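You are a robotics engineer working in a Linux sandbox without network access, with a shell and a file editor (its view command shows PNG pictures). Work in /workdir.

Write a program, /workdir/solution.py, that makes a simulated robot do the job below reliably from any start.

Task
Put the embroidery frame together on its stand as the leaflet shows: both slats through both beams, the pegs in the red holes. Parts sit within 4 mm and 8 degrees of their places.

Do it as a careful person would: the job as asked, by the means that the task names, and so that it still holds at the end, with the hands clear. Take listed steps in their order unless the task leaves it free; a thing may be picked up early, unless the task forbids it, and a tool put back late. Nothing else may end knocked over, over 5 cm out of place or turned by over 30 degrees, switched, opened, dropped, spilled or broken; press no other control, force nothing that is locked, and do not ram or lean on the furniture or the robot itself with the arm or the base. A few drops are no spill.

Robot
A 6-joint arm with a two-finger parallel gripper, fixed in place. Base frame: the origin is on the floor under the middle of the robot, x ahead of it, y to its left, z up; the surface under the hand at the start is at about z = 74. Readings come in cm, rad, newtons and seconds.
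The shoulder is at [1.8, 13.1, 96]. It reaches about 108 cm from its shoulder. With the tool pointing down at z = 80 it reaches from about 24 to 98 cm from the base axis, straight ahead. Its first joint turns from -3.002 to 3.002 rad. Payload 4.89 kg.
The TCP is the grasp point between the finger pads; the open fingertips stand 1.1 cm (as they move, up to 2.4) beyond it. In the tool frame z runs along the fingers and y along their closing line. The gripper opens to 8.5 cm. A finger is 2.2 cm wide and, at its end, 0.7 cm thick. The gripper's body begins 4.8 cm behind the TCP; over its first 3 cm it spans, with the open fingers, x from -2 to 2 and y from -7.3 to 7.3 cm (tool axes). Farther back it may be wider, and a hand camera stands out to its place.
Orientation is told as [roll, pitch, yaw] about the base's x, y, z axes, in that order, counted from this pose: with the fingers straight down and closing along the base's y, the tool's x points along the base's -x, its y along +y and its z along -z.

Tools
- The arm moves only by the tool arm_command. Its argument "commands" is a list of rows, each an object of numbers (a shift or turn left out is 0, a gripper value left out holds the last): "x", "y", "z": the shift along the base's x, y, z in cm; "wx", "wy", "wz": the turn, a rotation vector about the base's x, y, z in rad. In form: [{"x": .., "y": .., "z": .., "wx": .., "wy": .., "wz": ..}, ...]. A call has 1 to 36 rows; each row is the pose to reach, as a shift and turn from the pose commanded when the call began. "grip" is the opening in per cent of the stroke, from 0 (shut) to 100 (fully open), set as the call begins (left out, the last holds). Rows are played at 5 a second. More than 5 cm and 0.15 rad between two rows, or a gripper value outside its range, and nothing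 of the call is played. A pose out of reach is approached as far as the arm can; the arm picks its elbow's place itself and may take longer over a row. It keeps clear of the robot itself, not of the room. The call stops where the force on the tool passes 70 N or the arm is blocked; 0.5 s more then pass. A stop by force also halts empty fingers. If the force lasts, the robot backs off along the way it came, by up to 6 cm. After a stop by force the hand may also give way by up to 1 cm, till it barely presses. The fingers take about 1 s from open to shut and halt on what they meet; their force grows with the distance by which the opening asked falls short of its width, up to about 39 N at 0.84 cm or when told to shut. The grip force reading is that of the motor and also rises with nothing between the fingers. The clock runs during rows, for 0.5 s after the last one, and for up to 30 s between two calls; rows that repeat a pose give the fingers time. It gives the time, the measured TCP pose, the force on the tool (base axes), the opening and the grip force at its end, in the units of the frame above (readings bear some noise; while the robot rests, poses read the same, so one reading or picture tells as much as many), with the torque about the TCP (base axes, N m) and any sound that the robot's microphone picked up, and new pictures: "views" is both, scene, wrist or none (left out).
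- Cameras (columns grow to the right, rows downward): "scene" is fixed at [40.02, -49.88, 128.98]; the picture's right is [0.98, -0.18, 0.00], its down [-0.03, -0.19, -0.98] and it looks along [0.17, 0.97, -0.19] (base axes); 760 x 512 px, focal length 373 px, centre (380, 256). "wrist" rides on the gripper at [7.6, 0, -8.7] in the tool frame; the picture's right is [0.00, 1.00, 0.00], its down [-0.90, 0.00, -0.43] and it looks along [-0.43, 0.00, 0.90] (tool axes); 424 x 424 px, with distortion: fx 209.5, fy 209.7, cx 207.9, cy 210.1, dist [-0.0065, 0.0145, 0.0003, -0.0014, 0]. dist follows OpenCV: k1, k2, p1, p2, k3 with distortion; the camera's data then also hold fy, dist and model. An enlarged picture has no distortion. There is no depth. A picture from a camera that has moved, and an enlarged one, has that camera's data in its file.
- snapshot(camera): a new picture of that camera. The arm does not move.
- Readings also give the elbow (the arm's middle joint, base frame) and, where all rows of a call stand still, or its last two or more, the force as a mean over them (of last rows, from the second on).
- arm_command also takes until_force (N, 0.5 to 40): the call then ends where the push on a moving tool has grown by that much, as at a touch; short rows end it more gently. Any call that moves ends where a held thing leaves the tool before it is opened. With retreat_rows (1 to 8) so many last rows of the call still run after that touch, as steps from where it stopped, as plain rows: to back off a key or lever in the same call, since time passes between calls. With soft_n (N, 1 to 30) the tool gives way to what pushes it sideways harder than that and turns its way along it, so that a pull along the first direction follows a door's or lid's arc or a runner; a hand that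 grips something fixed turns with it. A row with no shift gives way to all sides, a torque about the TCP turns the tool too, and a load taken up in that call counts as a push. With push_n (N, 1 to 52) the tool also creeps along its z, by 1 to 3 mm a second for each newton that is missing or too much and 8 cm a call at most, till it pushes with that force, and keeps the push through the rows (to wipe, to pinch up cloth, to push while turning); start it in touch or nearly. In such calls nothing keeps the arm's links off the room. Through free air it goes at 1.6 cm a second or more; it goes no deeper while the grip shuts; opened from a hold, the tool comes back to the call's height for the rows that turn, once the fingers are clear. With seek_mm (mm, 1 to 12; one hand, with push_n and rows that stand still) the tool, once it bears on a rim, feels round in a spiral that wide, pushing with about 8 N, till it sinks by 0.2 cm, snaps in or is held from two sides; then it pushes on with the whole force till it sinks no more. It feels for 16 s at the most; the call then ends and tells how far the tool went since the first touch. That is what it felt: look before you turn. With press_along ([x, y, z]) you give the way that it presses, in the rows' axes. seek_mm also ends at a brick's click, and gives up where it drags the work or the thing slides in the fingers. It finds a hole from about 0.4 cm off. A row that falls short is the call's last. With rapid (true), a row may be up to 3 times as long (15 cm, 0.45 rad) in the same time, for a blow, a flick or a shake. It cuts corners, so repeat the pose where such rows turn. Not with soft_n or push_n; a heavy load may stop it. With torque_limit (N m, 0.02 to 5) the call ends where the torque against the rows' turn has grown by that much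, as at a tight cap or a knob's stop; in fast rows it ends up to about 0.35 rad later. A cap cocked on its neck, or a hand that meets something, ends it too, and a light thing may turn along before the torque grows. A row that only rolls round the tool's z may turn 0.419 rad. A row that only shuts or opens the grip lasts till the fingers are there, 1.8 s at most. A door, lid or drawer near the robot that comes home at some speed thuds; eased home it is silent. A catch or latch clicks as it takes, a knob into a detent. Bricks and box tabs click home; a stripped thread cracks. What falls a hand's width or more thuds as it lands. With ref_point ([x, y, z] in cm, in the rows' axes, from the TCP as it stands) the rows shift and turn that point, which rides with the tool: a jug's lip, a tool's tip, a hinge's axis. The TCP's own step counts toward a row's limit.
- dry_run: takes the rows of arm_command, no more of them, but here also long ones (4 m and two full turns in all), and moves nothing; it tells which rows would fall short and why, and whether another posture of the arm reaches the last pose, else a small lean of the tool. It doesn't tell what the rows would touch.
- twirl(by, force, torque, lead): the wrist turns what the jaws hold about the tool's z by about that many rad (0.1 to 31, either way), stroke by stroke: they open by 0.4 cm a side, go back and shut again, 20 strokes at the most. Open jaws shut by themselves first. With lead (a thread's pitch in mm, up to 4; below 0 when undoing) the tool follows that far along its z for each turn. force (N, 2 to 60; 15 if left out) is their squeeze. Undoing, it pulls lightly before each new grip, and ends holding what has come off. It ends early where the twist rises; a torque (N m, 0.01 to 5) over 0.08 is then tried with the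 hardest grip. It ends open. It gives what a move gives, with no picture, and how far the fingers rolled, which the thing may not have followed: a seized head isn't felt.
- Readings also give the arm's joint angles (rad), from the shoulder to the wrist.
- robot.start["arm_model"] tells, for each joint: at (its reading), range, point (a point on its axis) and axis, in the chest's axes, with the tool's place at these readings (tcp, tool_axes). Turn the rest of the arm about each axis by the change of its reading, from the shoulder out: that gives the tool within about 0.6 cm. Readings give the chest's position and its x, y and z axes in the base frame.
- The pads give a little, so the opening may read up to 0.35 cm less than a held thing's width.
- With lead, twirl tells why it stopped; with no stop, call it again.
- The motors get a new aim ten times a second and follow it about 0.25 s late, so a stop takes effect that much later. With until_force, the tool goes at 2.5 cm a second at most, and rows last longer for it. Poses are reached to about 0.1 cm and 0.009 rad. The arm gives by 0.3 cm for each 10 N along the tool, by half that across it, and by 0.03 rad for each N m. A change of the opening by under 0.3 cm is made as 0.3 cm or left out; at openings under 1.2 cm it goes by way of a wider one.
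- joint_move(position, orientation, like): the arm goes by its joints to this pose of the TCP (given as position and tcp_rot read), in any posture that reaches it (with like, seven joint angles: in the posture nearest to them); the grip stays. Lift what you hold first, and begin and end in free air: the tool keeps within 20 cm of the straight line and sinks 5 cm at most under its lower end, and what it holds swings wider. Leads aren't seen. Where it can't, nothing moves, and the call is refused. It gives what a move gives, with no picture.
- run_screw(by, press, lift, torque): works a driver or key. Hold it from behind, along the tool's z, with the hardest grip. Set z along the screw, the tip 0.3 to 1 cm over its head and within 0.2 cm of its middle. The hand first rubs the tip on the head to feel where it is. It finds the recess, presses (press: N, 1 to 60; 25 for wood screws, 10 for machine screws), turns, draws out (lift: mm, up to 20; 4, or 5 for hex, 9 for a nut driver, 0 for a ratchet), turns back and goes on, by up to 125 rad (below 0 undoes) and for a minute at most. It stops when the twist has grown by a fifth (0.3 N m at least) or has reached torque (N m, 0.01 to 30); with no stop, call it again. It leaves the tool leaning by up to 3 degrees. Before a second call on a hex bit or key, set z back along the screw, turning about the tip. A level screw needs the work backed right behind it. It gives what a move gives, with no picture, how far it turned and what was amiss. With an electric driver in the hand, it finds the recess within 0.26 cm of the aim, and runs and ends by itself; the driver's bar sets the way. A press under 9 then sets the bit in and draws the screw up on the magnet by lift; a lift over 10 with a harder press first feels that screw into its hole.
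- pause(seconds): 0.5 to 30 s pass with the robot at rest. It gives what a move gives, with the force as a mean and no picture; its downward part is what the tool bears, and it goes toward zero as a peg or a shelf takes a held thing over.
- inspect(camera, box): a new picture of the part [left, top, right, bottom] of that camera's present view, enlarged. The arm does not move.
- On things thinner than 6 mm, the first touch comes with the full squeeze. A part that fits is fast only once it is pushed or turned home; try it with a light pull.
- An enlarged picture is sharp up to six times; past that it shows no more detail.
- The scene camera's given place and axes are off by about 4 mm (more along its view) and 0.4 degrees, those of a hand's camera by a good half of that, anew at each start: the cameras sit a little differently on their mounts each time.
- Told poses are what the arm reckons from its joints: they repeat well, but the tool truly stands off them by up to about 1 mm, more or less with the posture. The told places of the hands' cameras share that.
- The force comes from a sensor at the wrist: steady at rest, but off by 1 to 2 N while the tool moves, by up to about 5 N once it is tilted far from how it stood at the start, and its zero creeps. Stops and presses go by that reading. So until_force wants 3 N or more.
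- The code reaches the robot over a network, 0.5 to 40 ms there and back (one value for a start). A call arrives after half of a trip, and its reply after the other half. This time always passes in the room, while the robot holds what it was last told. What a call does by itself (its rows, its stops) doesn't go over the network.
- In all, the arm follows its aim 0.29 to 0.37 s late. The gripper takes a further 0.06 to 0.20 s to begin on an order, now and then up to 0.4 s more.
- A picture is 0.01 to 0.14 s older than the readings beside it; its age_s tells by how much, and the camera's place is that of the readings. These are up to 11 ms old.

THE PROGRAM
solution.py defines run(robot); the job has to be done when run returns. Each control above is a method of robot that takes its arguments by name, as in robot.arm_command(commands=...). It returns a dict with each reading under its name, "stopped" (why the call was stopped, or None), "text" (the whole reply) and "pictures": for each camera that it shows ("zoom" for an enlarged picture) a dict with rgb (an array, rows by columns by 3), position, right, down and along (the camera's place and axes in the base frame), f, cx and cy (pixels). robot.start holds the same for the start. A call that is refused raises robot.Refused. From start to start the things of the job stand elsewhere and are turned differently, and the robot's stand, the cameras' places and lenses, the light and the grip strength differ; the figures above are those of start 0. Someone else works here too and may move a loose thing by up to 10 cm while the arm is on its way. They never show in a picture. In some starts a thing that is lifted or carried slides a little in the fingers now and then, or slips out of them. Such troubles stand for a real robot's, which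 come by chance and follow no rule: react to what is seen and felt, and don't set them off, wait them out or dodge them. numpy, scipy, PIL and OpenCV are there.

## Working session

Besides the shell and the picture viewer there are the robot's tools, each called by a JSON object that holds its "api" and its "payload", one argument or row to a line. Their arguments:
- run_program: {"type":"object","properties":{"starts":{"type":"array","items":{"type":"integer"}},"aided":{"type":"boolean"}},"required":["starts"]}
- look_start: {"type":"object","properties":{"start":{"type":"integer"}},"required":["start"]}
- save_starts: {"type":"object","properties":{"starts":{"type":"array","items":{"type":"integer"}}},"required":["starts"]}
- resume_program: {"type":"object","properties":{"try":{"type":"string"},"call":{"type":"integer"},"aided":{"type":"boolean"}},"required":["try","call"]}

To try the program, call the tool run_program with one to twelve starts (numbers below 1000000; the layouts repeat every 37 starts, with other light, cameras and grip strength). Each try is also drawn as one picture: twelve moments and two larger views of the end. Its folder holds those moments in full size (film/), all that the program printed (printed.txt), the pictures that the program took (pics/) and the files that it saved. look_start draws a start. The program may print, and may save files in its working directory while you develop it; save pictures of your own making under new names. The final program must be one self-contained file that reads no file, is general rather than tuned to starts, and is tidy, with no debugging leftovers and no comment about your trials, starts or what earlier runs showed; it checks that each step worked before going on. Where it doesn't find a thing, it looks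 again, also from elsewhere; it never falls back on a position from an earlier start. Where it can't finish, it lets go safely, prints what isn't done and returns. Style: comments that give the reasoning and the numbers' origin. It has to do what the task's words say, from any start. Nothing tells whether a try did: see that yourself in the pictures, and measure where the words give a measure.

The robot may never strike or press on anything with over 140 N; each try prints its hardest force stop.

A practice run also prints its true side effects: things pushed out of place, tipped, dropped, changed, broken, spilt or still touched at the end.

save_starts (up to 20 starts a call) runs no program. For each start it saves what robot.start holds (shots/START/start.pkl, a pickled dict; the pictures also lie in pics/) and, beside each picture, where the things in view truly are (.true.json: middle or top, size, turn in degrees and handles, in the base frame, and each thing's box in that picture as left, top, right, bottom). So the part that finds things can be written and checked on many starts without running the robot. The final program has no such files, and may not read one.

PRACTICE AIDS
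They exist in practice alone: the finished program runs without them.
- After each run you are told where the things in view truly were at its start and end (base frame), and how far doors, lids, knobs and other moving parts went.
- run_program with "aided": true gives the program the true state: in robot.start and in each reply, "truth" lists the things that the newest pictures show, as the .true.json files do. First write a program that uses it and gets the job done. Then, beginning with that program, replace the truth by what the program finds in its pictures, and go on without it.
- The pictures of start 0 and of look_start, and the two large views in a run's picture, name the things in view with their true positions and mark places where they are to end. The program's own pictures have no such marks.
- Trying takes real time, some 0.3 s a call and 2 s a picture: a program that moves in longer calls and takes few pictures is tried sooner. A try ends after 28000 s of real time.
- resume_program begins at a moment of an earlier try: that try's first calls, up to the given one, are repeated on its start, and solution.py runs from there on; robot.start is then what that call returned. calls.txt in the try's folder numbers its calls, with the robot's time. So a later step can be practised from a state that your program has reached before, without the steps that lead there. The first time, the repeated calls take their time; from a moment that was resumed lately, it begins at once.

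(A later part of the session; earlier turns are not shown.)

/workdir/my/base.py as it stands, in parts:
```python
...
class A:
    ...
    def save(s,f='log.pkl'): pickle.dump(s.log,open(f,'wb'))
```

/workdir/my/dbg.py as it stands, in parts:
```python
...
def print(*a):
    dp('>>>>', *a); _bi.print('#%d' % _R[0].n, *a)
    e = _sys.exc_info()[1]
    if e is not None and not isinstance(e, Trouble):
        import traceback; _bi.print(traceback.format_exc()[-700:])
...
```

```bash
cd /workdir && cat src/70_job.py
```

```text
# ----------------------------------------------------------------------------
# The job
# ----------------------------------------------------------------------------

FIRM = 8.0          # N; more than any part weighs or rubs, for moves on which nothing should be met
MAX_TROUBLES = 25   # each of the eight parts may go wrong three times

# How far a held part may have slid. A peg's distance from the camera is hard to judge,
# for its round sides gleam, so that is left as the table gave it.
IN_HAND = {BEAM: (1.0, 0.3, 0.5, 0.03, 0.1, 0.03), SLAT: (1.0, 0.3, 0.5, 0.05, 0.1, 0.03),
           PEG: (0.5, 0.2, 1e-3, 1e-4, 1e-4, 0.1)}


def viewpoints(target, away, spin, slant):
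    """Poses from which the camera looks at a point: from above at a slant, then more and more outward."""
    upright_camera = rot(np.arccos(CAMERA[2, 2]) * EY) @ DOWN
    for turn, tilt in itertools.product((0, 0.8, -0.8), (0, 0.2, 0.4, 0.6, 0.8, 1.0)):
        rotation = (rot(slant) @ rot(bearing(target - SHOULDER) * UP) @ rot(-tilt * EY)
                    @ rot(wrapped(spin + turn) * UP) @ upright_camera)
        yield pose(target - rotation @ (CAMERA[:3, 3] + away * CAMERA[:3, 2]), rotation)


class Job:
    def __init__(self, robot):
        self.arm, self.bench = Arm(robot), Bench()
        self.home = round_base(self.arm.pose)[1]    # the bearing at which the table lies
        self.calibrated = False
        self.troubles = 0

    # ---- moving about ----

    def load(self):
        arm = self.arm
        return bulk(arm.gap, arm.held.shape, arm.in_hand) if arm.held else bulk(FULL_GAP)

    def rise(self):
        if not self.arm.feel(above(self.arm.aim, self.load()), force=FIRM):
            raise Trouble("the hand caught on something on its way up")

    def travel(self, goal):
        """Rise, and swing over to above the goal; an empty hand opens on the way."""
        arm = self.arm
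        self.rise()
        path = self.bench.route(arm.aim, above(goal, self.load()), self.load(), arm.held and arm.in_hand[:3, 3])
        if path is None:
            raise Trouble("there is no free way")
        if not arm.follow(path, gap=None if arm.held else FULL_GAP):
            self.bench.misses.append(goal)
            raise Trouble("the arm was stopped on its way")

    def bring(self, place, pace=GUARDED, force=TOUCH):
        """Move the held part straight to a pose; True if nothing was met."""
        return self.arm.feel(place @ inverse(self.arm.in_hand), pace, force)

    # ---- looking ----

    def viewpoint(self, target, away, spin=0.0, slant=np.zeros(3)):
        """A free pose to look from, or None; the slant (a rotation vector) is lessened where room is short."""
        return next((tool for share in (1.0, 0.5, 0.0) for tool in viewpoints(target, away, spin, share * slant)
                     if self.bench.room(tool, self.load()) > 2 and lowest(tool, self.load()) > HEADROOM
                     and not self.bench.failures_at(tool)), None)

    def look(self, target, away, radius, *how):
        """A picture of a ball round the target."""
        tool = self.viewpoint(target, away, *how)
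        if tool is None:
            raise Trouble("there is no room to look from")
        self.travel(tool)
        return self.arm.picture(self.bench.things, target, radius)

    def scan(self, *how, least=LIKELY):
        """Look, and bring the bench up to date with what shows."""
        view = self.look(*how)
        self.bench.map_table([view])
        self.bench.note_parts(view, least)
        self.bench.note_strays(view)
        return view

    def survey(self):
        """Sweep the camera over the table, to either side for as long as the table goes on."""
        arm, views = self.arm, []
        # From here the picture spans the table from 35 cm out to beyond reach. Each
        # further survey stands a little elsewhere, to see behind what hid something.
        radius, height, lean = ((55, 115, -0.08), (66, 111, 0.12), (48, 108, -0.2))[self.troubles % 3]
        for way in (1, -1):
            for step in range(way < 0, 8):
                angle = self.home + 0.33 * (way * step + (0, 0.3, -0.3, 0.5)[self.troubles % 4])
                if step:
                    ahead = [on_table(r, angle + way * a)
                             for r in range(50, 100, 4) for a in np.linspace(-0.04, 0.2, 5)]
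                    if max((view.label_at(view.project(ahead)) == GREEN).mean() for view in views) < 0.1:
                        break
                lookout = np.array([radius, angle, height, 0, lean, 0])
                if self.bench.fence is not None:
                    self.travel(from_base(*lookout))
                elif not arm.follow(swing(round_base(arm.aim), lookout), gap=FULL_GAP):
                    raise Trouble("the arm was stopped on its way")
                views.append(arm.picture([]))
        self.bench.study(views)
        if not self.calibrated:
            self.calibrate()
            self.bench.loose = []
            self.bench.study(views)
        if self.bench.stand is None:
            raise Trouble("the stand is not to be seen")

    def calibrate(self):
        """Views of one bar from all sides and from near and far tell how the camera truly sits."""
        bars = [part for part in self.bench.loose if part.shape is not PEG and part.slack is RESTING]
        if not bars:
            raise Trouble("no beam or slat is to be seen")
        bar = min(bars, key=lambda part: abs(np.hypot(*(part.position - SHOULDER)[:2]) - 60))
        views = [self.look(bar.position, away, 19, spin)
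                 for away, spin in ((42, -2.5), (26, -1.3), (34, 0), (26, 1.3), (42, 2.5))]
        fit([bar], views, RESTING, ROUGHLY + (0.1, 0.1), self.arm.lens)
        if min(fit([bar], [view], (1e-3,) * 6, (0.1,)) for view in views) < SURE:
            self.arm.lens.seat = CAMERA
            raise Trouble(f"the views of the {bar.shape.name} do not agree")
        self.calibrated = True

    def look_closely(self, part):
        """The part as near views show it, with what lies around it; None if it is not there."""
        bench, (away, radius) = self.bench, (26, 14) if part.shape is PEG else (30, 20)
        for spin in (0, 1.3):
            view = self.scan(part.position, away, radius, spin)
            near = [other for other in bench.loose if other.kind is part.kind and distance(other.pose, part.pose) < 4]
            if not near:
                return None
            part, views = min(near, key=lambda other: distance(other.pose, part.pose)), [view]
            part.share = fit([part], views, part.slack)
            if part.share < 0.9 or part.slack is ANYHOW or part.shape in RIGHTED or self.troubles > 2:
                # How high it lies, how it leans and where its strip is shows only from its two sides.
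                along = heading(bearing(part.axis) + spin * (part.shape is PEG))
                views += [self.look(part.position, away, radius, spin, k * along) for k in (0.65, -0.65)]
                part.share = fit([part], views, part.slack, ROUGHLY[1:] + (0.1,))
                if part.share < 0.8:
                    refit_freely(part, views)
                if part.shape is TOPPLED_BEAM and blue_on_side(views, part, -1) > blue_on_side(views, part, 1):
                    part.pose = reversed_ends(part.pose)
            if part.share > SURE:
                # From one side alone, it may have been noted twice, at different heights.
                for other in [other for other in bench.loose if other is not part and other.kind is part.kind]:
                    if coincide(other, part) or part.shape is not PEG and any(is_gone(view, other) for view in views):
                        bench.loose.remove(other)
                return part
        bench.loose.remove(part)
        return None

    def seek(self, kind, likely):
        """While a part is missing, look from nearer: at a likely place, into the frame, all over the table."""
        bench, stand, turn = self.bench, self.bench.stand, 0.3 * (self.troubles % 3 - 1)
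        spots = [on_table(radius, angle) for radius in (55, 80) for angle in np.arange(-np.pi, np.pi, 0.3) + turn / 3]
        spots = sorted((spot for spot in spots if depth_in(bench.table, spot[None])[0] > -5),
                       key=lambda spot: np.linalg.norm(spot - likely))
        sights = [(spot, turn) for spot in [likely * (1, 1, 0) + TABLE_Z * UP] + spots]
        sights[1:1] = [(stand.position + 2 * UP, 0, 0.75 * heading(bearing(stand.axis) + turn + side * np.pi / 2))
                       for side in range(4)]
        for target, *how in sights:
            if bench.is_missing(kind) and self.viewpoint(target, 33, *how) is not None:
                # Anything red of about a peg's size is worth a closer look now.
                self.scan(target, 33, 24, *how, least=0.15 if kind is PEG else LIKELY)
                for part in list(bench.loose):
                    if part.kind is kind and part.share < SURE and part in bench.loose:
                        self.look_closely(part)

    def check_frame(self):
        """Measure the stand and what is in it, from above and at a slant; again if anything seems amiss."""
        bench, views = self.bench, []
        middle = bench.stand.position + CRADLE_FLOOR * UP
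        for spin, slant in ((0, 0), (1.3, 0.45), (-1.3, -0.45)):
            views.append(self.look(middle, 36, 20, spin, slant * heading(bearing(bench.stand.axis) + 0.5)))
            if fit([bench.stand], views, RESTING, ROUGHLY) < LIKELY:
                raise Trouble("the stand is not where it was")
            if len(views) > 1 and not (amiss := bench.review(views)):
                return
        for place, part in amiss.items():
            del bench.fitted[place]
            if part.share > LIKELY:
                bench.loose.append(part)
        raise Trouble(f"a {part.shape.name} does not sit in its place")

    def measure(self, part, slack):
        """Correct the pose of the part before or in the fingers."""
        things = self.bench.things + [part] * (part is self.arm.held)
        view = self.arm.picture(things, *((part.position, 4.0) if part.shape is PEG else ()))
        # Of a bar that was shifted lengthwise, half of the outline still matches.
        least = SURE if part.shape in (BEAM, SLAT) else LIKELY
        if all(fit([part], [view], freedom, ROUGHLY[1:] + (0.1,)) < least for freedom in (slack, ANYHOW)):
            raise Trouble(f"the {part.shape.name} is not where it was")
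        return view

    def gauge(self):
        """Measure how the held part sits in the fingers by now, and see that the stand is still below."""
        arm = self.arm
        view = self.measure(arm.held, IN_HAND[arm.held.shape])
        arm.in_hand = inverse(arm.pose) @ arm.held.pose
        labels = view.label_at(view.project(apply(self.bench.stand.pose, STAND.filling)))
        if (labels == GREEN).sum() > 0.15 * (labels != HAND).sum() + 100:
            raise Trouble("the stand is not where it was")

    # ---- taking and leaving ----

    def close_on(self, part, hold):
        arm = self.arm
        arm.set_gap(0)
        if abs(arm.gap - hold.width) > 0.4:
            raise Trouble(f"the fingers did not close on the {part.shape.name}")
        arm.held, arm.in_hand = part, inverse(arm.pose) @ part.pose

    def take(self, part, plan):
        # Height and lean are left as measured from several sides; one picture cannot better them.
        arm, slack = self.arm, RESTING if part.slack is ANYHOW else part.slack
        part.pose = plan.frame
        self.travel(part.pose @ plan.hold.tool)
        self.measure(part, slack)
        tool = part.pose @ plan.hold.tool
        if distance(part.pose, plan.frame) > 0.8:
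            raise Trouble(f"the {part.shape.name} has moved")
        self.bench.misses.append(tool)      # till it has worked
        # A touch within the last 3 mm is the fingertips meeting what the part lies on.
        if not arm.feel(tool, gap=plan.gap):
            if distance(arm.pose, tool) > 0.3:
                raise Trouble(f"the fingers met something above the {part.shape.name}")
            arm.feel(shifted(arm.aim, 0.12 * UP), force=FIRM)
        self.measure(part, slack)
        if distance(part.pose @ plan.hold.tool, arm.pose) > 0.6:
            raise Trouble(f"the {part.shape.name} has moved")
        self.close_on(part, plan.hold)
        self.bench.loose.remove(part)
        for place in plan.way_out:
            if not self.bring(place, force=FIRM):
                raise Trouble(f"the {part.shape.name} is caught in the frame")
            self.gauge()
        self.bench.misses.pop()

    def release(self):
        part, self.arm.held = self.arm.held, None
        part.slack, part.sharpness = ANYHOW, 0.0    # it may settle; any view of it is better than this
        self.arm.set_gap(self.arm.gap + 1.0)
        return part

    def lay_by(self, spot):
        """Set the held part down on a free spot."""
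        self.travel(spot @ inverse(self.arm.in_hand))
        if self.bring(shifted(spot, 0.8 * UP)):
            self.bring(shifted(spot, -0.3 * UP), CREEP)
        part = self.release()
        if part.shape in RIGHTED:       # it tips over as the lower finger is drawn from under it
            self.arm.feel(nudged(self.arm.aim, (0, 0, -3.5, 0, 0, 0)), force=FIRM)
            self.scan(spot[:3, 3], 34, 24)
        else:
            part.pose, part.slack = spot, RESTING
            self.bench.loose.append(part)

    def let_go(self):
        """Leave the hand empty and above everything, whatever it was doing."""
        arm, bench = self.arm, self.bench
        if arm.held and bench.slot_of(arm.held):
            # A slat stays in the beams if they bear its middle; otherwise it is drawn out.
            out = (arm.held.position - bench.stand.position) @ arm.held.axis
            if abs(out) > CRADLE_Y:
                self.bring(shifted(arm.held.pose, (np.sign(out) * SLAT_START - out) * arm.held.axis), force=FIRM)
        if arm.held and (bench.slot_of(arm.held) or bench.is_covered(arm.held)):
            bench.loose.append(self.release())
        if arm.held:
            self.rise()
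            for spot in bench.free_spots(arm.held):
                if bench.room_down(spot @ inverse(arm.in_hand), bulk(arm.gap + 1.0)) > 0.5:
                    self.lay_by(spot)
                    break
        if arm.held:
            arm.feel(shifted(arm.aim, (TABLE_Z - lowest(arm.aim, self.load())) * UP))
            self.release()
        elif lowest(arm.aim, bulk(arm.gap)) < HEADROOM - 0.5:
            arm.set_gap(max(arm.gap, arm.opening))
        self.rise()

    # ---- fitting ----

    def lay_beam(self, plan, _):
        """A cradle is only 2 mm longer than the beam: one end goes in first and feels for its wall."""
        arm, goal, tilt = self.arm, plan.goal, np.radians(3)
        along, across = goal[:3, 0], goal[:3, 1]
        low_edge = BEAM_HALF * (1, 0, -1)
        if self.bench.slot_of(arm.held):    # with slats through it, it is raised no more than it has to be
            hover = CRADLE_WALL + 0.4
        else:
            hover = 3.5
            self.travel(goal @ inverse(arm.in_hand))
        for aside in (0, 0.15, -0.15, 0.3, -0.3):
            self.bring(shifted(goal, hover * UP), force=FIRM)
            self.gauge()
            tilted = shifted(swung(goal, apply(goal, low_edge), tilt * across),
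                             0.6 * UP - 0.35 * along + aside * across)
            if self.bring(shifted(tilted, 1.0 * UP)) and self.bring(tilted, CREEP):
                arm.feel(shifted(arm.aim, 0.9 * along), CREEP)
                arm.feel(swung(arm.aim, apply(arm.held.pose, low_edge), -tilt * across), CREEP)
                if self.bring(shifted(arm.held.pose, (goal[2, 3] - 0.7 - arm.held.position[2]) * UP), CREEP):
                    break       # there is nothing under it
                # With an end on a wall it would be higher; from a wall's chamfer it slides in.
                if arm.held.position[2] < goal[2, 3] + 0.45:
                    return
            arm.feel(shifted(arm.aim, 1.5 * UP), force=FIRM)
        raise Trouble("the beam does not go into its cradle")

    def enter_slot(self, before):
        """Push the slat's tip into the slot that lies just ahead of this pose."""
        arm, along, tip = self.arm, before[:3, 0], SLAT_HALF[0] * EX
        pivot = apply(before, tip - 2 * CRADLE_Y * EX)      # where the other beam may hold it
        # The slot's middle is 1 mm above that of a slat that rests in it. If the tip is
        # blocked there, it is tried a little higher, lower, and to either side.
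        for up, aside in ((0.1, 0), (0.35, 0), (-0.2, 0), (0.1, 0.35), (0.1, -0.35), (0.65, 0), (-0.5, 0)):
            aim = swung(before, pivot, (aside * UP - up * before[:3, 1]) / (2 * CRADLE_Y))
            if not self.bring(aim, force=FIRM):
                break       # to go on would shift the stand
            # The arm's angles are good to 0.005 rad, which is over 1 mm at the tip.
            trim = apply(aim, tip) - apply(arm.held.pose, tip)
            if np.linalg.norm(trim) < 0.4:
                aim = shifted(aim, trim)
                self.bring(aim, force=FIRM)
            went_on = self.bring(shifted(aim, 2.5 * along), 2 * CREEP, 1.5 * TOUCH)
            self.gauge()
            # A blocked slat may turn in the fingers and pass over or under the beam; then its height is wrong.
            gained, _, risen = apply(inverse(before), arm.held.position)
            if went_on and gained > 1.8 and abs(risen) < 0.3 and self.bench.slot_of(arm.held):
                return
            arm.feel(shifted(arm.aim, -(gained + 0.1) * along), force=FIRM)
            self.gauge()
        raise Trouble("the slat does not go into its slot")

    def thread_slat(self, plan, _):
        """Push the slat through one beam and the other, till it stands out evenly."""
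        arm, goal, along = self.arm, plan.goal, plan.goal[:3, 0]

        def still_out():
            return (goal[:3, 3] - arm.held.position) @ along

        if not self.bench.slot_of(arm.held):
            start = shifted(goal, -SLAT_START * along)
            self.travel(start @ inverse(arm.in_hand))
            self.gauge()
            if not self.bring(start):
                raise Trouble("something lies in the slat's way")
            self.gauge()
        for mouth in (SLAT_START, SLAT_START - 2 * CRADLE_Y):
            if still_out() > mouth - 2.5:
                self.enter_slot(shifted(goal, -mouth * along))
        if plan.hold.along > SLAT_REAR:     # both beams bear it by now
            slat = self.release()
            if not arm.feel(shifted(arm.aim, (SLAT_REAR - plan.hold.along) * along)):
                raise Trouble("the fingers caught on the slat")
            self.close_on(slat, plan.hold)
        if not self.bring(goal, force=FIRM):
            raise Trouble("the slat sticks in the beams")
        self.gauge()
        self.bring(shifted(arm.held.pose, still_out() * along), CREEP, FIRM)

    def pin_to_hole(self, slat, side):
        """With the pin's tip resting on the slat, one picture tells how far off the hole is."""
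        peg, hole, seen = self.arm.held, (side * RING_X, 0, SLAT_HALF[2]), Thing(SLAT, slat.pose)
        view = self.arm.picture([thing for thing in self.bench.things if thing is not slat] + [peg], peg.position, 4.0)
        if fit([seen], [view], (1.0, 1.0, 1e-3, 1e-4, 1e-4, 1e-4)) < LIKELY:
            return np.zeros(3)
        points = [apply(seen.pose, hole), apply(peg.pose, PEG_PIN * EX)]
        miss = np.subtract(*view.on_plane(view.project(points), points[0][2]))
        # A tip that has sunk into the hole's mouth seems nearer than it is: then only the offset to the side counts.
        sight = heading(bearing(points[0] - view.eye))
        return miss - (points[1][2] < points[0][2] - 0.1) * (miss @ sight) * sight

    def set_peg(self, plan, place):
        """Lower the pin into its hole; the height at which it is stopped tells what it met."""
        arm, goal, (_, end, side) = self.arm, plan.goal, place
        slat = self.bench.fitted[SLAT, end, 0]
        inward = -side * slat.axis
        self.travel(goal @ inverse(arm.in_hand))
        if not self.bring(shifted(goal, (PEG_PIN + 0.9) * UP)):
            raise Trouble("something stands over the red hole")
        aim = goal
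        for attempt in range(4):    # each push may tilt the peg in the fingers; after that a new grip is better
            self.gauge()
            self.bring(shifted(aim, (PEG_PIN + 0.5) * UP), force=FIRM)
            # A firm push lets the pin's chamfer slide into a hole that it only half meets.
            if self.bring(shifted(aim, -0.8 * UP), CREEP, FIRM):
                break       # there is nothing under it
            # The head passes the beam by half a millimetre. If it lands on it, the pin is
            # 4 mm deep in the hole already and can draw the slat inward. That height is
            # too near to that of a pin on the slat to tell them apart, so both are drawn.
            for _ in range(3):
                if 0.4 < arm.held.position[2] - goal[2, 3] < PEG_PIN + 0.3:
                    arm.feel(shifted(arm.aim, 0.12 * inward + 0.05 * UP), CREEP)
                    arm.feel(shifted(arm.aim, (goal[2, 3] - 0.3 - arm.held.position[2]) * UP), CREEP)
            if arm.held.position[2] - goal[2, 3] < 0.4:
                return
            miss = self.pin_to_hole(slat, side)
            if arm.held.position[2] - goal[2, 3] > PEG_PIN + 0.6 or np.linalg.norm(miss) > 1.5:
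                break
            if np.linalg.norm(miss) < 0.05:     # the same spot would not do again
                miss = -0.15 * inward
            aim = pose(arm.held.position + miss + (goal[2, 3] - arm.held.position[2]) * UP, goal[:3, :3])
            arm.feel(shifted(arm.aim, (goal[2, 3] + PEG_PIN + 0.9 - arm.held.position[2]) * UP), force=FIRM)
        raise Trouble("the peg does not go into its hole")

    def fetch(self, part, goals=(), limit=np.inf):
        """Lay a part by, if there is a way to; tells whether there was."""
        plan = plan_fetching(self.bench, part, goals, limit)
        if plan:
            self.take(part, plan)
            self.lay_by(plan.goal)
        return plan is not None

    def shove(self, part):
        """Push or roll a part out of a tight spot, if there is a way to; tells whether there was."""
        arm, plan = self.arm, plan_shoving(self.bench, part)
        if plan:
            self.travel(plan.start)
            self.bench.misses.append(plan.start)
            self.bench.loose.remove(part)
            if arm.feel(plan.start, gap=plan.gap):
                if arm.feel(plan.near, 2 * CREEP, FIRM):
                    if not arm.feel(shifted(plan.near, -plan.press * UP), CREEP):
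                        arm.feel(shifted(arm.aim, -0.1 * UP), CREEP, FIRM)      # to bear on it with some 4 N
                    arm.feel(shifted(arm.aim, plan.stroke), 2 * CREEP, FIRM)
                    arm.feel(shifted(arm.aim, (plan.near[2, 3] - arm.aim[2, 3]) * UP), CREEP, FIRM)
                    arm.feel(plan.near, force=FIRM)
                arm.feel(plan.start, force=FIRM)
            self.scan(part.position + plan.stroke / 2, 30, 24)
        return plan is not None

    def work_on(self, part, place, goals):
        """Fit a part, or do one thing that has to come before that; False if neither can be done."""
        bench = self.bench
        for other in list(bench.hindrances(part, place)):
            other = self.look_closely(other)
            if other is None or other in bench.hindrances(part, place) and self.fetch(other):
                return True
        part = self.look_closely(part)
        if part is None:
            return True     # the choice is made anew without it
        if bench.slot_of(part) not in (None, place):
            return False
        if bench.is_pierced(part):      # it may be in its place after all, and only tipped
            self.check_frame()
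            if part not in bench.loose:
                return True
        # If another part sticks in the place and could not be got at, this one may be what is in the way.
        if any(bench.slot_of(other) == place for other in bench.loose if other is not part):
            return self.fetch(part)
        plan, limit = plan_fitting(bench, part, goals), least_cost(bench, part, goals) + DETOUR
        if cost_of(plan) > limit and self.fetch(part, goals, limit - 1):
            return True
        if plan is None:
            return self.fetch(part, goals) or self.shove(part)
        self.take(part, plan)
        {BEAM: self.lay_beam, SLAT: self.thread_slat, PEG: self.set_peg}[part.shape](plan, place)
        bench.fitted[place] = self.release()
        self.check_frame()
        return True

    def advance(self, place):
        """Come a step nearer to filling a place, with the handiest part that lends itself."""
        bench, (shape, _, side) = self.bench, place
        goals = goal_frames(shape, bench.goal(place), side)

        def effort(part):
            return (bench.slot_of(part) != place, part.share < SURE, len(list(bench.hindrances(part, place))),
                    cost_of(plan_fitting(bench, part, goals)))

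        if not any(part.kind is shape for part in bench.loose):
            self.seek(shape, bench.stand.position)
        parts = sorted((part for part in bench.loose if part.kind is shape), key=effort)
        if not any(self.work_on(part, place, goals) for part in parts):
            raise Trouble(f"no {shape.name} is to be had")

    def carry_on(self):
        """Take up the job from what is seen now."""
        self.let_go()
        self.survey()
        dropped, self.arm.dropped = self.arm.dropped, None
        if dropped:     # unseen, it might lie in the way
            self.seek(dropped.kind, dropped.position)
        self.check_frame()
        for place in PLACES:
            for _ in range(8):
                if place not in self.bench.fitted:
                    self.advance(place)
            if place not in self.bench.fitted:
                raise Trouble(f"no {place[0].name} could be brought to hand")


def run(robot):
    job = Job(robot)
    while job.troubles < MAX_TROUBLES:
        try:
            job.carry_on()
            break
        except Exception as trouble:    # a refused call or an unreadable picture as well
            print(f"Looking again, for {trouble}.")
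            job.troubles += 1
    try:
        job.let_go()
    except Exception as trouble:
        print(f"The hand could not be drawn back: {trouble}.")
    missing = [place[0].name for place in PLACES if place not in job.bench.fitted]
    print(f"Not done; still to be fitted: {', '.join(missing)}." if missing else "The frame is put together.")
```

{"api": "run_program", "payload": {
  "starts": [224,225,226,227,228,229,230,231,232,233,234,235],
  "aided": false
}}

```text
start 224: the program ran to its end; ended at 536 s after 219 calls; force stops 0; side effects: none; picture: runs/043_start224/film.png
truly, at the start (base frame, cm): frame stand middle [58.0, 59.1, 76.6], turned -39.0 degrees; frame beam middle [44.6, 69.5, 75.6], turned -45.0 degrees; frame beam middle [37.6, 69.3, 75.6], turned -46.0 degrees; frame slat middle [75.6, 26.2, 76.3], turned -29.0 degrees; frame slat middle [79.4, 33.2, 76.3], turned -29.0 degrees; frame peg middle [25.5, 66.6, 74.7], turned 100.0 degrees; frame peg middle [29.4, 92.5, 74.7], turned -174.0 degrees; frame peg middle [23.4, 85.5, 74.7], turned 20.0 degrees; frame peg middle [32.8, 72.5, 74.7], turned 41.0 degrees
truly, at the end (base frame, cm): frame stand middle [58.0, 59.1, 76.6], turned -39.0 degrees; frame beam middle [51.4, 64.5, 79.6], turned -40.0 degrees; frame beam middle [64.6, 53.7, 79.6], turned 140.0 degrees; frame slat middle [52.9, 52.9, 79.5], turned 141.0 degrees; frame slat middle [63.0, 65.4, 79.5], turned -39.0 degrees; frame peg middle [57.7, 49.0, 80.6], turned 51.0 degrees; frame peg middle [58.3, 69.4, 80.6], turned -143.0 degrees; frame peg middle [67.8, 61.5, 80.6], turned 66.0 degrees; frame peg middle [48.1, 56.8, 80.6], turned -157.0 degrees; frame leaflet middle [89.3, 72.6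, 87.3], turned -36.0 degrees; slat rest middle [77.5, 29.7, 74.9], turned -29.0 degrees
The frame is put together.

start 225: the program ran to its end; ended at 689 s after 286 calls; force stops 0; side effects: none; picture: runs/043_start225/film.png
truly, at the start (base frame, cm): frame stand middle [57.5, 33.1, 76.6], turned -46.0 degrees; frame beam middle [38.8, 48.4, 75.6], turned -47.0 degrees; frame beam middle [36.7, 56.6, 75.6], turned -38.0 degrees; frame slat middle [70.3, 5.5, 76.3], turned -59.0 degrees; frame slat middle [77.1, 9.7, 76.3], turned -59.0 degrees; frame peg middle [66.8, 66.0, 74.7], turned 144.0 degrees; frame peg middle [56.3, 59.4, 74.7], turned -122.0 degrees; frame peg middle [25.5, 66.2, 74.7], turned 124.0 degrees; frame peg middle [43.3, 43.1, 74.7], turned -50.0 degrees; slat rest middle [73.7, 7.6, 74.9], turned -59.0 degrees
truly, at the end (base frame, cm): frame stand middle [57.5, 33.1, 76.6], turned -46.0 degrees; frame beam middle [63.5, 27.0, 79.6], turned 134.0 degrees; frame beam middle [51.6, 39.1, 79.6], turned 134.0 degrees; frame slat middle [51.9, 27.4, 79.5], turned -46.0 degrees; frame slat middle [63.2, 38.8, 79.5], turned -45.0 degrees; frame peg middle [58.9, 43.2, 80.6], turned -34.0 degrees; frame peg middle [56.2, 23.0, 80.6], turned 44.0 degrees; frame peg middle [67.5, 34.4, 80.6], turned 29.0 degrees; frame peg middle [47.5, 31.9, 80.6], turned -123.0 degrees; slat rest middle [73.7, 7.6, 74.9], turned -59.0 degrees; frame leaflet middle [93.0, 54.0, 87.3], turned -40.0 degrees
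Looking again, for the peg is not where it was.
Looking again, for the peg is not where it was.
The frame is put together.

start 226: the program ran to its end; ended at 743 s after 300 calls; force stops 0; side effects: none; picture: runs/043_start226/film.png
truly, at the start (base frame, cm): frame stand middle [59.1, 44.9, 76.6], turned 143.0 degrees; frame beam middle [48.7, 78.1, 75.6], turned 46.0 degrees; frame beam middle [38.8, 64.7, 75.6], turned -46.0 degrees; frame slat middle [82.7, 20.6, 76.3], turned -52.0 degrees; frame slat middle [88.9, 25.5, 76.3], turned -52.0 degrees; frame peg middle [23.5, 75.2, 74.7], turned 123.0 degrees; frame peg middle [18.2, 62.4, 74.7], turned 140.0 degrees; frame peg middle [42.4, 55.3, 74.7], turned 4.0 degrees; frame peg middle [37.2, 69.2, 74.7], turned -34.0 degrees; peg block middle [31.5, 69.7, 75.0], turned -45.0 degrees
truly, at the end (base frame, cm): frame stand middle [59.1, 44.9, 76.6], turned 143.0 degrees; frame beam middle [52.4, 50.0, 79.6], turned -37.0 degrees; frame beam middle [66.1, 39.9, 79.6], turned 144.0 degrees; frame slat middle [54.4, 38.5, 79.5], turned -36.0 degrees; frame slat middle [64.0, 51.5, 79.5], turned -37.0 degrees; frame peg middle [69.0, 47.7, 80.6], turned 30.0 degrees; frame peg middle [59.4, 34.8, 80.6], turned 132.0 degrees; frame peg middle [49.5, 42.1, 80.6], turned -114.0 degrees; frame peg middle [59.0, 55.2, 80.6], turned -101.0 degrees; frame leaflet middle [76.5, 74.4, 87.3], turned -38.0 degrees; slat rest middle [85.8, 23.0, 74.9], turned -52.0 degrees
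Looking again, for the beam is not where it was.
Looking again, for the peg slipped out of the fingers.
The frame is put together.

start 227: the program ran to its end; ended at 546 s after 220 calls; force stops 0; side effects: none; picture: runs/043_start227/film.png
truly, at the start (base frame, cm): frame stand middle [58.2, 55.0, 76.6], turned -41.0 degrees; frame beam middle [43.2, 66.5, 75.6], turned -46.0 degrees; frame beam middle [40.4, 71.3, 75.6], turned -43.0 degrees; frame slat middle [77.0, 21.9, 76.3], turned -42.0 degrees; frame slat middle [82.3, 27.8, 76.3], turned -42.0 degrees; frame peg middle [47.8, 90.0, 74.7], turned -55.0 degrees; frame peg middle [21.7, 79.3, 74.7], turned 136.0 degrees; frame peg middle [57.0, 77.1, 74.7], turned -70.0 degrees; frame peg middle [35.5, 76.2, 74.7], turned 17.0 degrees; slat rest middle [79.6, 24.8, 74.9], turned -42.0 degrees
truly, at the end (base frame, cm): frame stand middle [58.2, 55.0, 76.6], turned -41.0 degrees; frame beam middle [51.8, 60.6, 79.6], turned -41.0 degrees; frame beam middle [64.5, 49.3, 79.6], turned 138.0 degrees; frame slat middle [52.9, 48.9, 79.5], turned 138.0 degrees; frame slat middle [63.5, 60.9, 79.5], turned -42.0 degrees; frame peg middle [57.5, 44.8, 80.6], turned 46.0 degrees; frame peg middle [48.3, 53.0, 80.6], turned 52.0 degrees; frame peg middle [68.1, 56.8, 80.6], turned 76.0 degrees; frame peg middle [58.9, 65.1, 80.6], turned -132.0 degrees; frame leaflet middle [89.8, 78.3, 87.3], turned -39.0 degrees; slat rest middle [79.6, 24.8, 74.9], turned -42.0 degrees
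The frame is put together.

start 228: the program ran to its end; ended at 651 s after 261 calls; force stops 0; side effects: none; picture: runs/043_start228/film.png
truly, at the start (base frame, cm): frame stand middle [51.2, 35.0, 76.6], turned -45.0 degrees; frame beam middle [40.0, 52.8, 75.6], turned -45.0 degrees; frame beam middle [40.0, 66.2, 75.6], turned -44.0 degrees; frame slat middle [69.6, 9.7, 76.3], turned -56.0 degrees; frame slat middle [76.3, 14.1, 76.3], turned -56.0 degrees; frame peg middle [57.9, 58.2, 74.7], turned 170.0 degrees; frame peg middle [23.9, 76.4, 74.7], turned 51.0 degrees; frame peg middle [14.3, 56.0, 74.7], turned 53.0 degrees; frame peg middle [43.6, 49.3, 74.7], turned -78.0 degrees
truly, at the end (base frame, cm): frame stand middle [51.2, 35.0, 76.6], turned -45.0 degrees; frame beam middle [45.2, 41.0, 79.6], turned -45.0 degrees; frame beam middle [57.3, 29.0, 79.6], turned 135.0 degrees; frame slat middle [45.5, 29.4, 79.5], turned 135.0 degrees; frame slat middle [56.9, 40.6, 79.5], turned -45.0 degrees; frame peg middle [52.5, 45.0, 80.6], turned 176.0 degrees; frame peg middle [49.8, 25.1, 80.6], turned 36.0 degrees; frame peg middle [61.3, 36.3, 80.6], turned -47.0 degrees; frame peg middle [41.2, 33.8, 80.6], turned -124.0 degrees; frame leaflet middle [80.5, 57.4, 87.3], turned -42.0 degrees; slat rest middle [72.9, 11.9, 74.9], turned -56.0 degrees
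Looking again, for the peg slipped out of the fingers.
The frame is put together.

start 229: the program ran to its end; ended at 758 s after 326 calls; force stops 0; side effects: none; picture: runs/043_start229/film.png
truly, at the start (base frame, cm): frame stand middle [67.6, 51.9, 76.6], turned -42.0 degrees; frame beam middle [50.6, 63.4, 75.6], turned -45.0 degrees; frame beam middle [54.0, 78.0, 75.6], turned -41.0 degrees; frame slat middle [91.2, 34.3, 76.3], turned -70.0 degrees; frame slat middle [98.7, 37.1, 76.3], turned -70.0 degrees; frame peg middle [37.4, 61.7, 74.7], turned -127.0 degrees; frame peg middle [26.3, 68.5, 74.7], turned -122.0 degrees; frame peg middle [62.4, 72.9, 74.7], turned -172.0 degrees; frame peg middle [50.5, 56.7, 74.7], turned 149.0 degrees; peg block middle [38.6, 76.8, 75.0], turned -45.0 degrees
truly, at the end (base frame, cm): frame stand middle [67.7, 51.9, 76.6], turned -42.0 degrees; frame beam middle [74.1, 46.3, 79.6], turned 138.0 degrees; frame beam middle [61.4, 57.5, 79.6], turned -42.0 degrees; frame slat middle [73.0, 58.0, 79.5], turned 138.0 degrees; frame slat middle [62.4, 46.0, 79.5], turned 139.0 degrees; frame peg middle [67.0, 41.9, 80.6], turned 48.0 degrees; frame peg middle [68.4, 62.1, 80.6], turned -147.0 degrees; frame peg middle [57.8, 50.1, 80.6], turned -23.0 degrees; frame peg middle [77.6, 53.9, 80.6], turned 77.0 degrees; slat rest middle [95.0, 35.7, 74.9], turned -70.0 degrees; frame leaflet middle [90.4, 73.3, 87.3], turned -46.0 degrees
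Looking again, for the peg is not where it was.
The frame is put together.

start 230: the program ran to its end; ended at 598 s after 243 calls; force stops 0; side effects: none; picture: runs/043_start230/film.png
truly, at the start (base frame, cm): frame stand middle [48.4, 41.2, 76.6], turned -44.0 degrees; frame beam middle [31.2, 55.1, 75.6], turned 138.0 degrees; frame beam middle [30.5, 62.3, 75.6], turned -45.0 degrees; frame slat middle [60.1, 11.5, 76.3], turned -45.0 degrees; frame slat middle [65.8, 17.1, 76.3], turned -45.0 degrees; frame peg middle [27.4, 65.9, 74.7], turned -19.0 degrees; frame peg middle [26.5, 79.6, 74.7], turned 161.0 degrees; frame peg middle [9.1, 60.6, 74.7], turned -99.0 degrees; frame peg middle [21.6, 60.1, 74.7], turned -16.0 degrees; peg block middle [24.5, 69.7, 75.0], turned -45.0 degrees
truly, at the end (base frame, cm): frame stand middle [48.4, 41.2, 76.6], turned -44.0 degrees; frame beam middle [54.5, 35.3, 79.6], turned -44.0 degrees; frame beam middle [42.2, 47.0, 79.6], turned -44.0 degrees; frame slat middle [53.9, 46.9, 79.5], turned 137.0 degrees; frame slat middle [42.7, 35.4, 79.5], turned 136.0 degrees; frame peg middle [38.2, 39.7, 80.6], turned -148.0 degrees; frame peg middle [49.5, 51.2, 80.6], turned -159.0 degrees; frame peg middle [47.2, 31.1, 80.6], turned 47.0 degrees; frame peg middle [58.4, 42.6, 80.6], turned 84.0 degrees; frame leaflet middle [79.6, 59.5, 87.3], turned -28.0 degrees; slat rest middle [62.9, 14.3, 74.9], turned -45.0 degrees
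The frame is put together.

start 231: the program ran to its end; ended at 646 s after 281 calls; force stops 0; side effects: none; picture: runs/043_start231/film.png
truly, at the start (base frame, cm): frame stand middle [57.2, 51.4, 76.6], turned 148.0 degrees; frame beam middle [37.8, 60.4, 75.6], turned -51.0 degrees; frame beam middle [37.5, 69.4, 75.6], turned -45.0 degrees; frame slat middle [70.4, 20.7, 76.3], turned -66.0 degrees; frame slat middle [77.7, 23.9, 76.3], turned -66.0 degrees; frame peg middle [40.7, 80.4, 74.7], turned -13.0 degrees; frame peg middle [39.4, 88.6, 74.7], turned -9.0 degrees; frame peg middle [52.9, 78.3, 74.7], turned 85.0 degrees; frame peg middle [27.2, 57.0, 74.7], turned -149.0 degrees; slat rest middle [74.1, 22.3, 74.9], turned -66.0 degrees
truly, at the end (base frame, cm): frame stand middle [57.2, 51.4, 76.6], turned 148.0 degrees; frame beam middle [64.4, 46.8, 79.6], turned 148.0 degrees; frame beam middle [50.0, 55.9, 79.6], turned 148.0 degrees; frame slat middle [52.9, 44.5, 79.5], turned -32.0 degrees; frame slat middle [61.4, 58.1, 79.5], turned -32.0 degrees; frame peg middle [66.7, 54.8, 80.6], turned 33.0 degrees; frame peg middle [47.7, 47.8, 80.6], turned -104.0 degrees; frame peg middle [56.2, 61.4, 80.6], turned -145.0 degrees; frame peg middle [58.1, 41.2, 80.6], turned 31.0 degrees; frame leaflet middle [70.9, 82.2, 87.3], turned -45.0 degrees; slat rest middle [74.1, 22.3, 74.9], turned -66.0 degrees
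The frame is put together.

start 232: the program ran to its end; ended at 656 s after 292 calls; force stops 0; side effects: none; picture: runs/043_start232/film.png
truly, at the start (base frame, cm): frame stand middle [62.4, 43.0, 76.6], turned -58.0 degrees; frame beam middle [47.1, 52.8, 75.6], turned -45.0 degrees; frame beam middle [43.4, 64.8, 75.6], turned 135.0 degrees; frame slat middle [85.7, 19.8, 76.3], turned -55.0 degrees; frame slat middle [92.3, 24.3, 76.3], turned -55.0 degrees; frame peg middle [22.0, 66.7, 74.7], turned 46.0 degrees; frame peg middle [29.7, 74.7, 74.7], turned 159.0 degrees; frame peg middle [32.7, 42.2, 74.7], turned -159.0 degrees; frame peg middle [47.3, 60.4, 74.7], turned 167.0 degrees; peg block middle [35.1, 66.2, 75.0], turned -45.0 degrees
truly, at the end (base frame, cm): frame stand middle [62.3, 43.0, 76.6], turned -58.0 degrees; frame beam middle [66.7, 35.8, 79.6], turned -58.0 degrees; frame beam middle [57.8, 50.2, 79.6], turned 122.0 degrees; frame slat middle [55.4, 38.9, 79.5], turned -58.0 degrees; frame slat middle [69.1, 47.2, 79.5], turned 122.0 degrees; frame peg middle [58.7, 33.6, 80.6], turned 37.0 degrees; frame peg middle [65.8, 52.5, 80.6], turned -142.0 degrees; frame peg middle [52.2, 44.1, 80.6], turned -147.0 degrees; frame peg middle [72.4, 42.0, 80.6], turned 7.0 degrees; frame leaflet middle [89.7, 64.4, 87.3], turned -49.0 degrees; slat rest middle [89.0, 22.1, 74.9], turned -55.0 degrees
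Looking again, for the beam slipped out of the fingers.
Looking again, for the fingers met something above the beam.
The frame is put together.

start 233: the program ran to its end; ended at 632 s after 251 calls; force stops 0; side effects: none; picture: runs/043_start233/film.png
truly, at the start (base frame, cm): frame stand middle [48.2, 42.9, 76.6], turned -38.0 degrees; frame beam middle [36.5, 55.6, 75.6], turned -41.0 degrees; frame beam middle [28.6, 59.0, 75.6], turned 132.0 degrees; frame slat middle [64.1, 10.0, 76.3], turned -53.0 degrees; frame slat middle [70.4, 14.9, 76.3], turned -53.0 degrees; frame peg middle [15.8, 59.0, 74.7], turned -7.0 degrees; frame peg middle [20.3, 80.5, 74.7], turned 16.0 degrees; frame peg middle [8.7, 64.2, 74.7], turned -40.0 degrees; frame peg middle [42.4, 69.7, 74.7], turned 101.0 degrees; slat rest middle [67.2, 12.4, 74.9], turned -53.0 degrees
truly, at the end (base frame, cm): frame stand middle [48.2, 42.9, 76.6], turned -37.0 degrees; frame beam middle [41.4, 47.9, 79.6], turned -38.0 degrees; frame beam middle [54.8, 37.6, 79.6], turned 143.0 degrees; frame slat middle [53.0, 49.1, 79.5], turned 142.0 degrees; frame slat middle [43.3, 36.3, 79.5], turned 142.0 degrees; frame peg middle [48.1, 52.9, 80.6], turned -103.0 degrees; frame peg middle [38.5, 40.1, 80.6], turned -146.0 degrees; frame peg middle [48.2, 32.6, 80.6], turned 53.0 degrees; frame peg middle [57.8, 45.3, 80.6], turned 22.0 degrees; frame leaflet middle [76.8, 66.5, 87.3], turned -32.0 degrees; slat rest middle [67.2, 12.4, 74.9], turned -53.0 degrees
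The frame is put together.

start 234: the program ran to its end; ended at 634 s after 257 calls; force stops 0; side effects: none; picture: runs/043_start234/film.png
truly, at the start (base frame, cm): frame stand middle [64.3, 50.3, 76.6], turned -44.0 degrees; frame beam middle [54.6, 68.6, 75.6], turned -48.0 degrees; frame beam middle [31.0, 84.7, 75.6], turned -45.0 degrees; frame slat middle [82.7, 17.7, 76.3], turned -33.0 degrees; frame slat middle [87.1, 24.5, 76.3], turned -33.0 degrees; frame peg middle [49.4, 56.3, 74.7], turned -56.0 degrees; frame peg middle [42.5, 66.5, 74.7], turned -136.0 degrees; frame peg middle [56.0, 80.9, 74.7], turned 121.0 degrees; frame peg middle [40.7, 54.1, 74.7], turned -30.0 degrees
truly, at the end (base frame, cm): frame stand middle [64.3, 50.3, 76.6], turned -44.0 degrees; frame beam middle [70.5, 44.5, 79.6], turned 136.0 degrees; frame beam middle [58.3, 56.3, 79.6], turned 136.0 degrees; frame slat middle [58.8, 44.7, 79.5], turned 136.0 degrees; frame slat middle [70.0, 56.1, 79.5], turned -44.0 degrees; frame peg middle [65.6, 60.4, 80.6], turned -125.0 degrees; frame peg middle [54.4, 48.9, 80.6], turned -133.0 degrees; frame peg middle [74.5, 51.7, 80.6], turned 48.0 degrees; frame peg middle [63.2, 40.4, 80.6], turned 42.0 degrees; frame leaflet middle [94.7, 72.5, 87.3], turned -37.0 degrees; slat rest middle [84.9, 21.1, 74.9], turned -33.0 degrees
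The frame is put together.

start 235: the program ran to its end; ended at 642 s after 252 calls; force stops 0; side effects: none; picture: runs/043_start235/film.png
truly, at the start (base frame, cm): frame stand middle [61.7, 46.8, 76.6], turned -45.0 degrees; frame beam middle [42.4, 56.5, 75.6], turned -46.0 degrees; frame beam middle [45.0, 73.6, 75.6], turned 135.0 degrees; frame slat middle [79.1, 15.9, 76.3], turned -42.0 degrees; frame slat middle [84.4, 21.8, 76.3], turned -42.0 degrees; frame peg middle [57.1, 75.7, 74.7], turned -1.0 degrees; frame peg middle [34.1, 57.4, 74.7], turned -143.0 degrees; frame peg middle [52.6, 59.1, 74.7], turned 103.0 degrees; frame peg middle [47.8, 87.2, 74.7], turned -98.0 degrees
truly, at the end (base frame, cm): frame stand middle [61.7, 46.8, 76.6], turned -45.0 degrees; frame beam middle [67.7, 40.8, 79.6], turned 135.0 degrees; frame beam middle [55.7, 52.8, 79.6], turned 135.0 degrees; frame slat middle [56.1, 41.2, 79.5], turned 135.0 degrees; frame slat middle [67.4, 52.4, 79.5], turned -45.0 degrees; frame peg middle [63.1, 56.8, 80.6], turned -172.0 degrees; frame peg middle [60.5, 36.7, 80.6], turned 44.0 degrees; frame peg middle [51.7, 45.5, 80.6], turned -175.0 degrees; frame peg middle [71.8, 48.0, 80.6], turned 22.0 degrees; frame leaflet middle [87.6, 68.8, 87.3], turned -44.0 degrees; slat rest middle [81.7, 18.8, 74.9], turned -42.0 degrees
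The frame is put together.
```

```bash
cd /workdir && cat > my/chk2.py <<'E'
import numpy as np
from PIL import Image, ImageDraw
D={
224:((58.0,59.1,-39),[(51.4,64.5),(64.6,53.7)],[(52.9,52.9),(63.0,65.4)],[(57.7,49.0),(58.3,69.4),(67.8,61.5),(48.1,56.8)]),
225:((57.5,33.1,-46),[(63.5,27.0),(51.6,39.1)],[(51.9,27.4),(63.2,38.8)],[(58.9,43.2),(56.2,23.0),(67.5,34.4),(47.5,31.9)]),
226:((59.1,44.9,143),[(52.4,50.0),(66.1,39.9)],[(54.4,38.5),(64.0,51.5)],[(69.0,47.7),(59.4,34.8),(49.5,42.1),(59.0,55.2)]),
227:((58.2,55.0,-41),[(51.8,60.6),(64.5,49.3)],[(52.9,48.9),(63.5,60.9)],[(57.5,44.8),(48.3,53.0),(68.1,56.8),(58.9,65.1)]),
228:((51.2,35.0,-45),[(45.2,41.0),(57.3,29.0)],[(45.5,29.4),(56.9,40.6)],[(52.5,45.0),(49.8,25.1),(61.3,36.3),(41.2,33.8)]),
229:((67.7,51.9,-42),[(74.1,46.3),(61.4,57.5)],[(73.0,58.0),(62.4,46.0)],[(67.0,41.9),(68.4,62.1),(57.8,50.1),(77.6,53.9)]),
230:((48.4,41.2,-44),[(54.5,35.3),(42.2,47.0)],[(53.9,46.9),(42.7,35.4)],[(38.2,39.7),(49.5,51.2),(47.2,31.1),(58.4,42.6)]),
231:((57.2,51.4,148),[(64.4,46.8),(50.0,55.9)],[(52.9,44.5),(61.4,58.1)],[(66.7,54.8),(47.7,47.8),(56.2,61.4),(58.1,41.2)]),
232:((62.3,43.0,-58),[(66.7,35.8),(57.8,50.2)],[(55.4,38.9),(69.1,47.2)],[(58.7,33.6),(65.8,52.5),(52.2,44.1),(72.4,42.0)]),
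233:((48.2,42.9,-37),[(41.4,47.9),(54.8,37.6)],[(53.0,49.1),(43.3,36.3)],[(48.1,52.9),(38.5,40.1),(48.2,32.6),(57.8,45.3)]),
234:((64.3,50.3,-44),[(70.5,44.5),(58.3,56.3)],[(58.8,44.7),(70.0,56.1)],[(65.6,60.4),(54.4,48.9),(74.5,51.7),(63.2,40.4)]),
235:((61.7,46.8,-45),[(67.7,40.8),(55.7,52.8)],[(56.1,41.2),(67.4,52.4)],[(63.1,56.8),(60.5,36.7),(51.7,45.5),(71.8,48.0)]),
}
for s,(st,b,sl,p) in D.items():
    a=np.radians(st[2]); R=np.array([[np.cos(a),-np.sin(a)],[np.sin(a),np.cos(a)]])
    loc=lambda q:(np.array(q)-st[:2])@R
    e=[np.linalg.norm(np.abs(loc(q))-w,axis=1).max() for q,w in ((b,(8.5,0)),(sl,(0,8.0)),(p,(6.2,8.0)))]
    print(s,'worst mm beam/slat/peg',np.round(10*np.array(e),1), 'distinct holes',len({tuple(np.sign(x)) for x in loc(p)}))
M=Image.new('RGB',(1600,1200))
for i,s in enumerate(D):
    im=Image.open(f'runs/043_start{s}/film.png').convert('RGB').crop((760,600,1160,1000))
    ImageDraw.Draw(im).text((5,5),str(s),fill=(255,255,0))
    M.paste(im,(400*(i%4),400*(i//4)))
M.save('my/s.png')
E
python my/chk2.py; ls runs/043_start224 runs/043_start224/film
```

```text
224 worst mm beam/slat/peg [0.5 0.9 2. ] distinct holes 4
225 worst mm beam/slat/peg [1.1 2.1 2.1] distinct holes 4
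226 worst mm beam/slat/peg [2.4 2.3 2.2] distinct holes 4
227 worst mm beam/slat/peg [1.7 1.5 1.7] distinct holes 4
228 worst mm beam/slat/peg [0.9 0.7 1.9] distinct holes 4
229 worst mm beam/slat/peg [1.2 1.6 2.1] distinct holes 4
230 worst mm beam/slat/peg [1.4 1.5 1.9] distinct holes 4
231 worst mm beam/slat/peg [1.  1.3 1.8] distinct holes 4
232 worst mm beam/slat/peg [1.  1.8 1.4] distinct holes 4
233 worst mm beam/slat/peg [2.6 2.3 3.1] distinct holes 4
234 worst mm beam/slat/peg [1.5 1.6 2.1] distinct holes 4
235 worst mm beam/slat/peg [0.1 0.8 1.3] distinct holes 4
runs/043_start224:
calls.txt
film
film.png
pics
printed.txt
solution.py

runs/043_start224/film:
00_0s.png
01_39s.png
02_72s.png
03_97s.png
04_129s.png
05_153s.png
06_198s.png
07_239s.png
08_303s.png
09_380s.png
10_451s.png
11_536s.png
```

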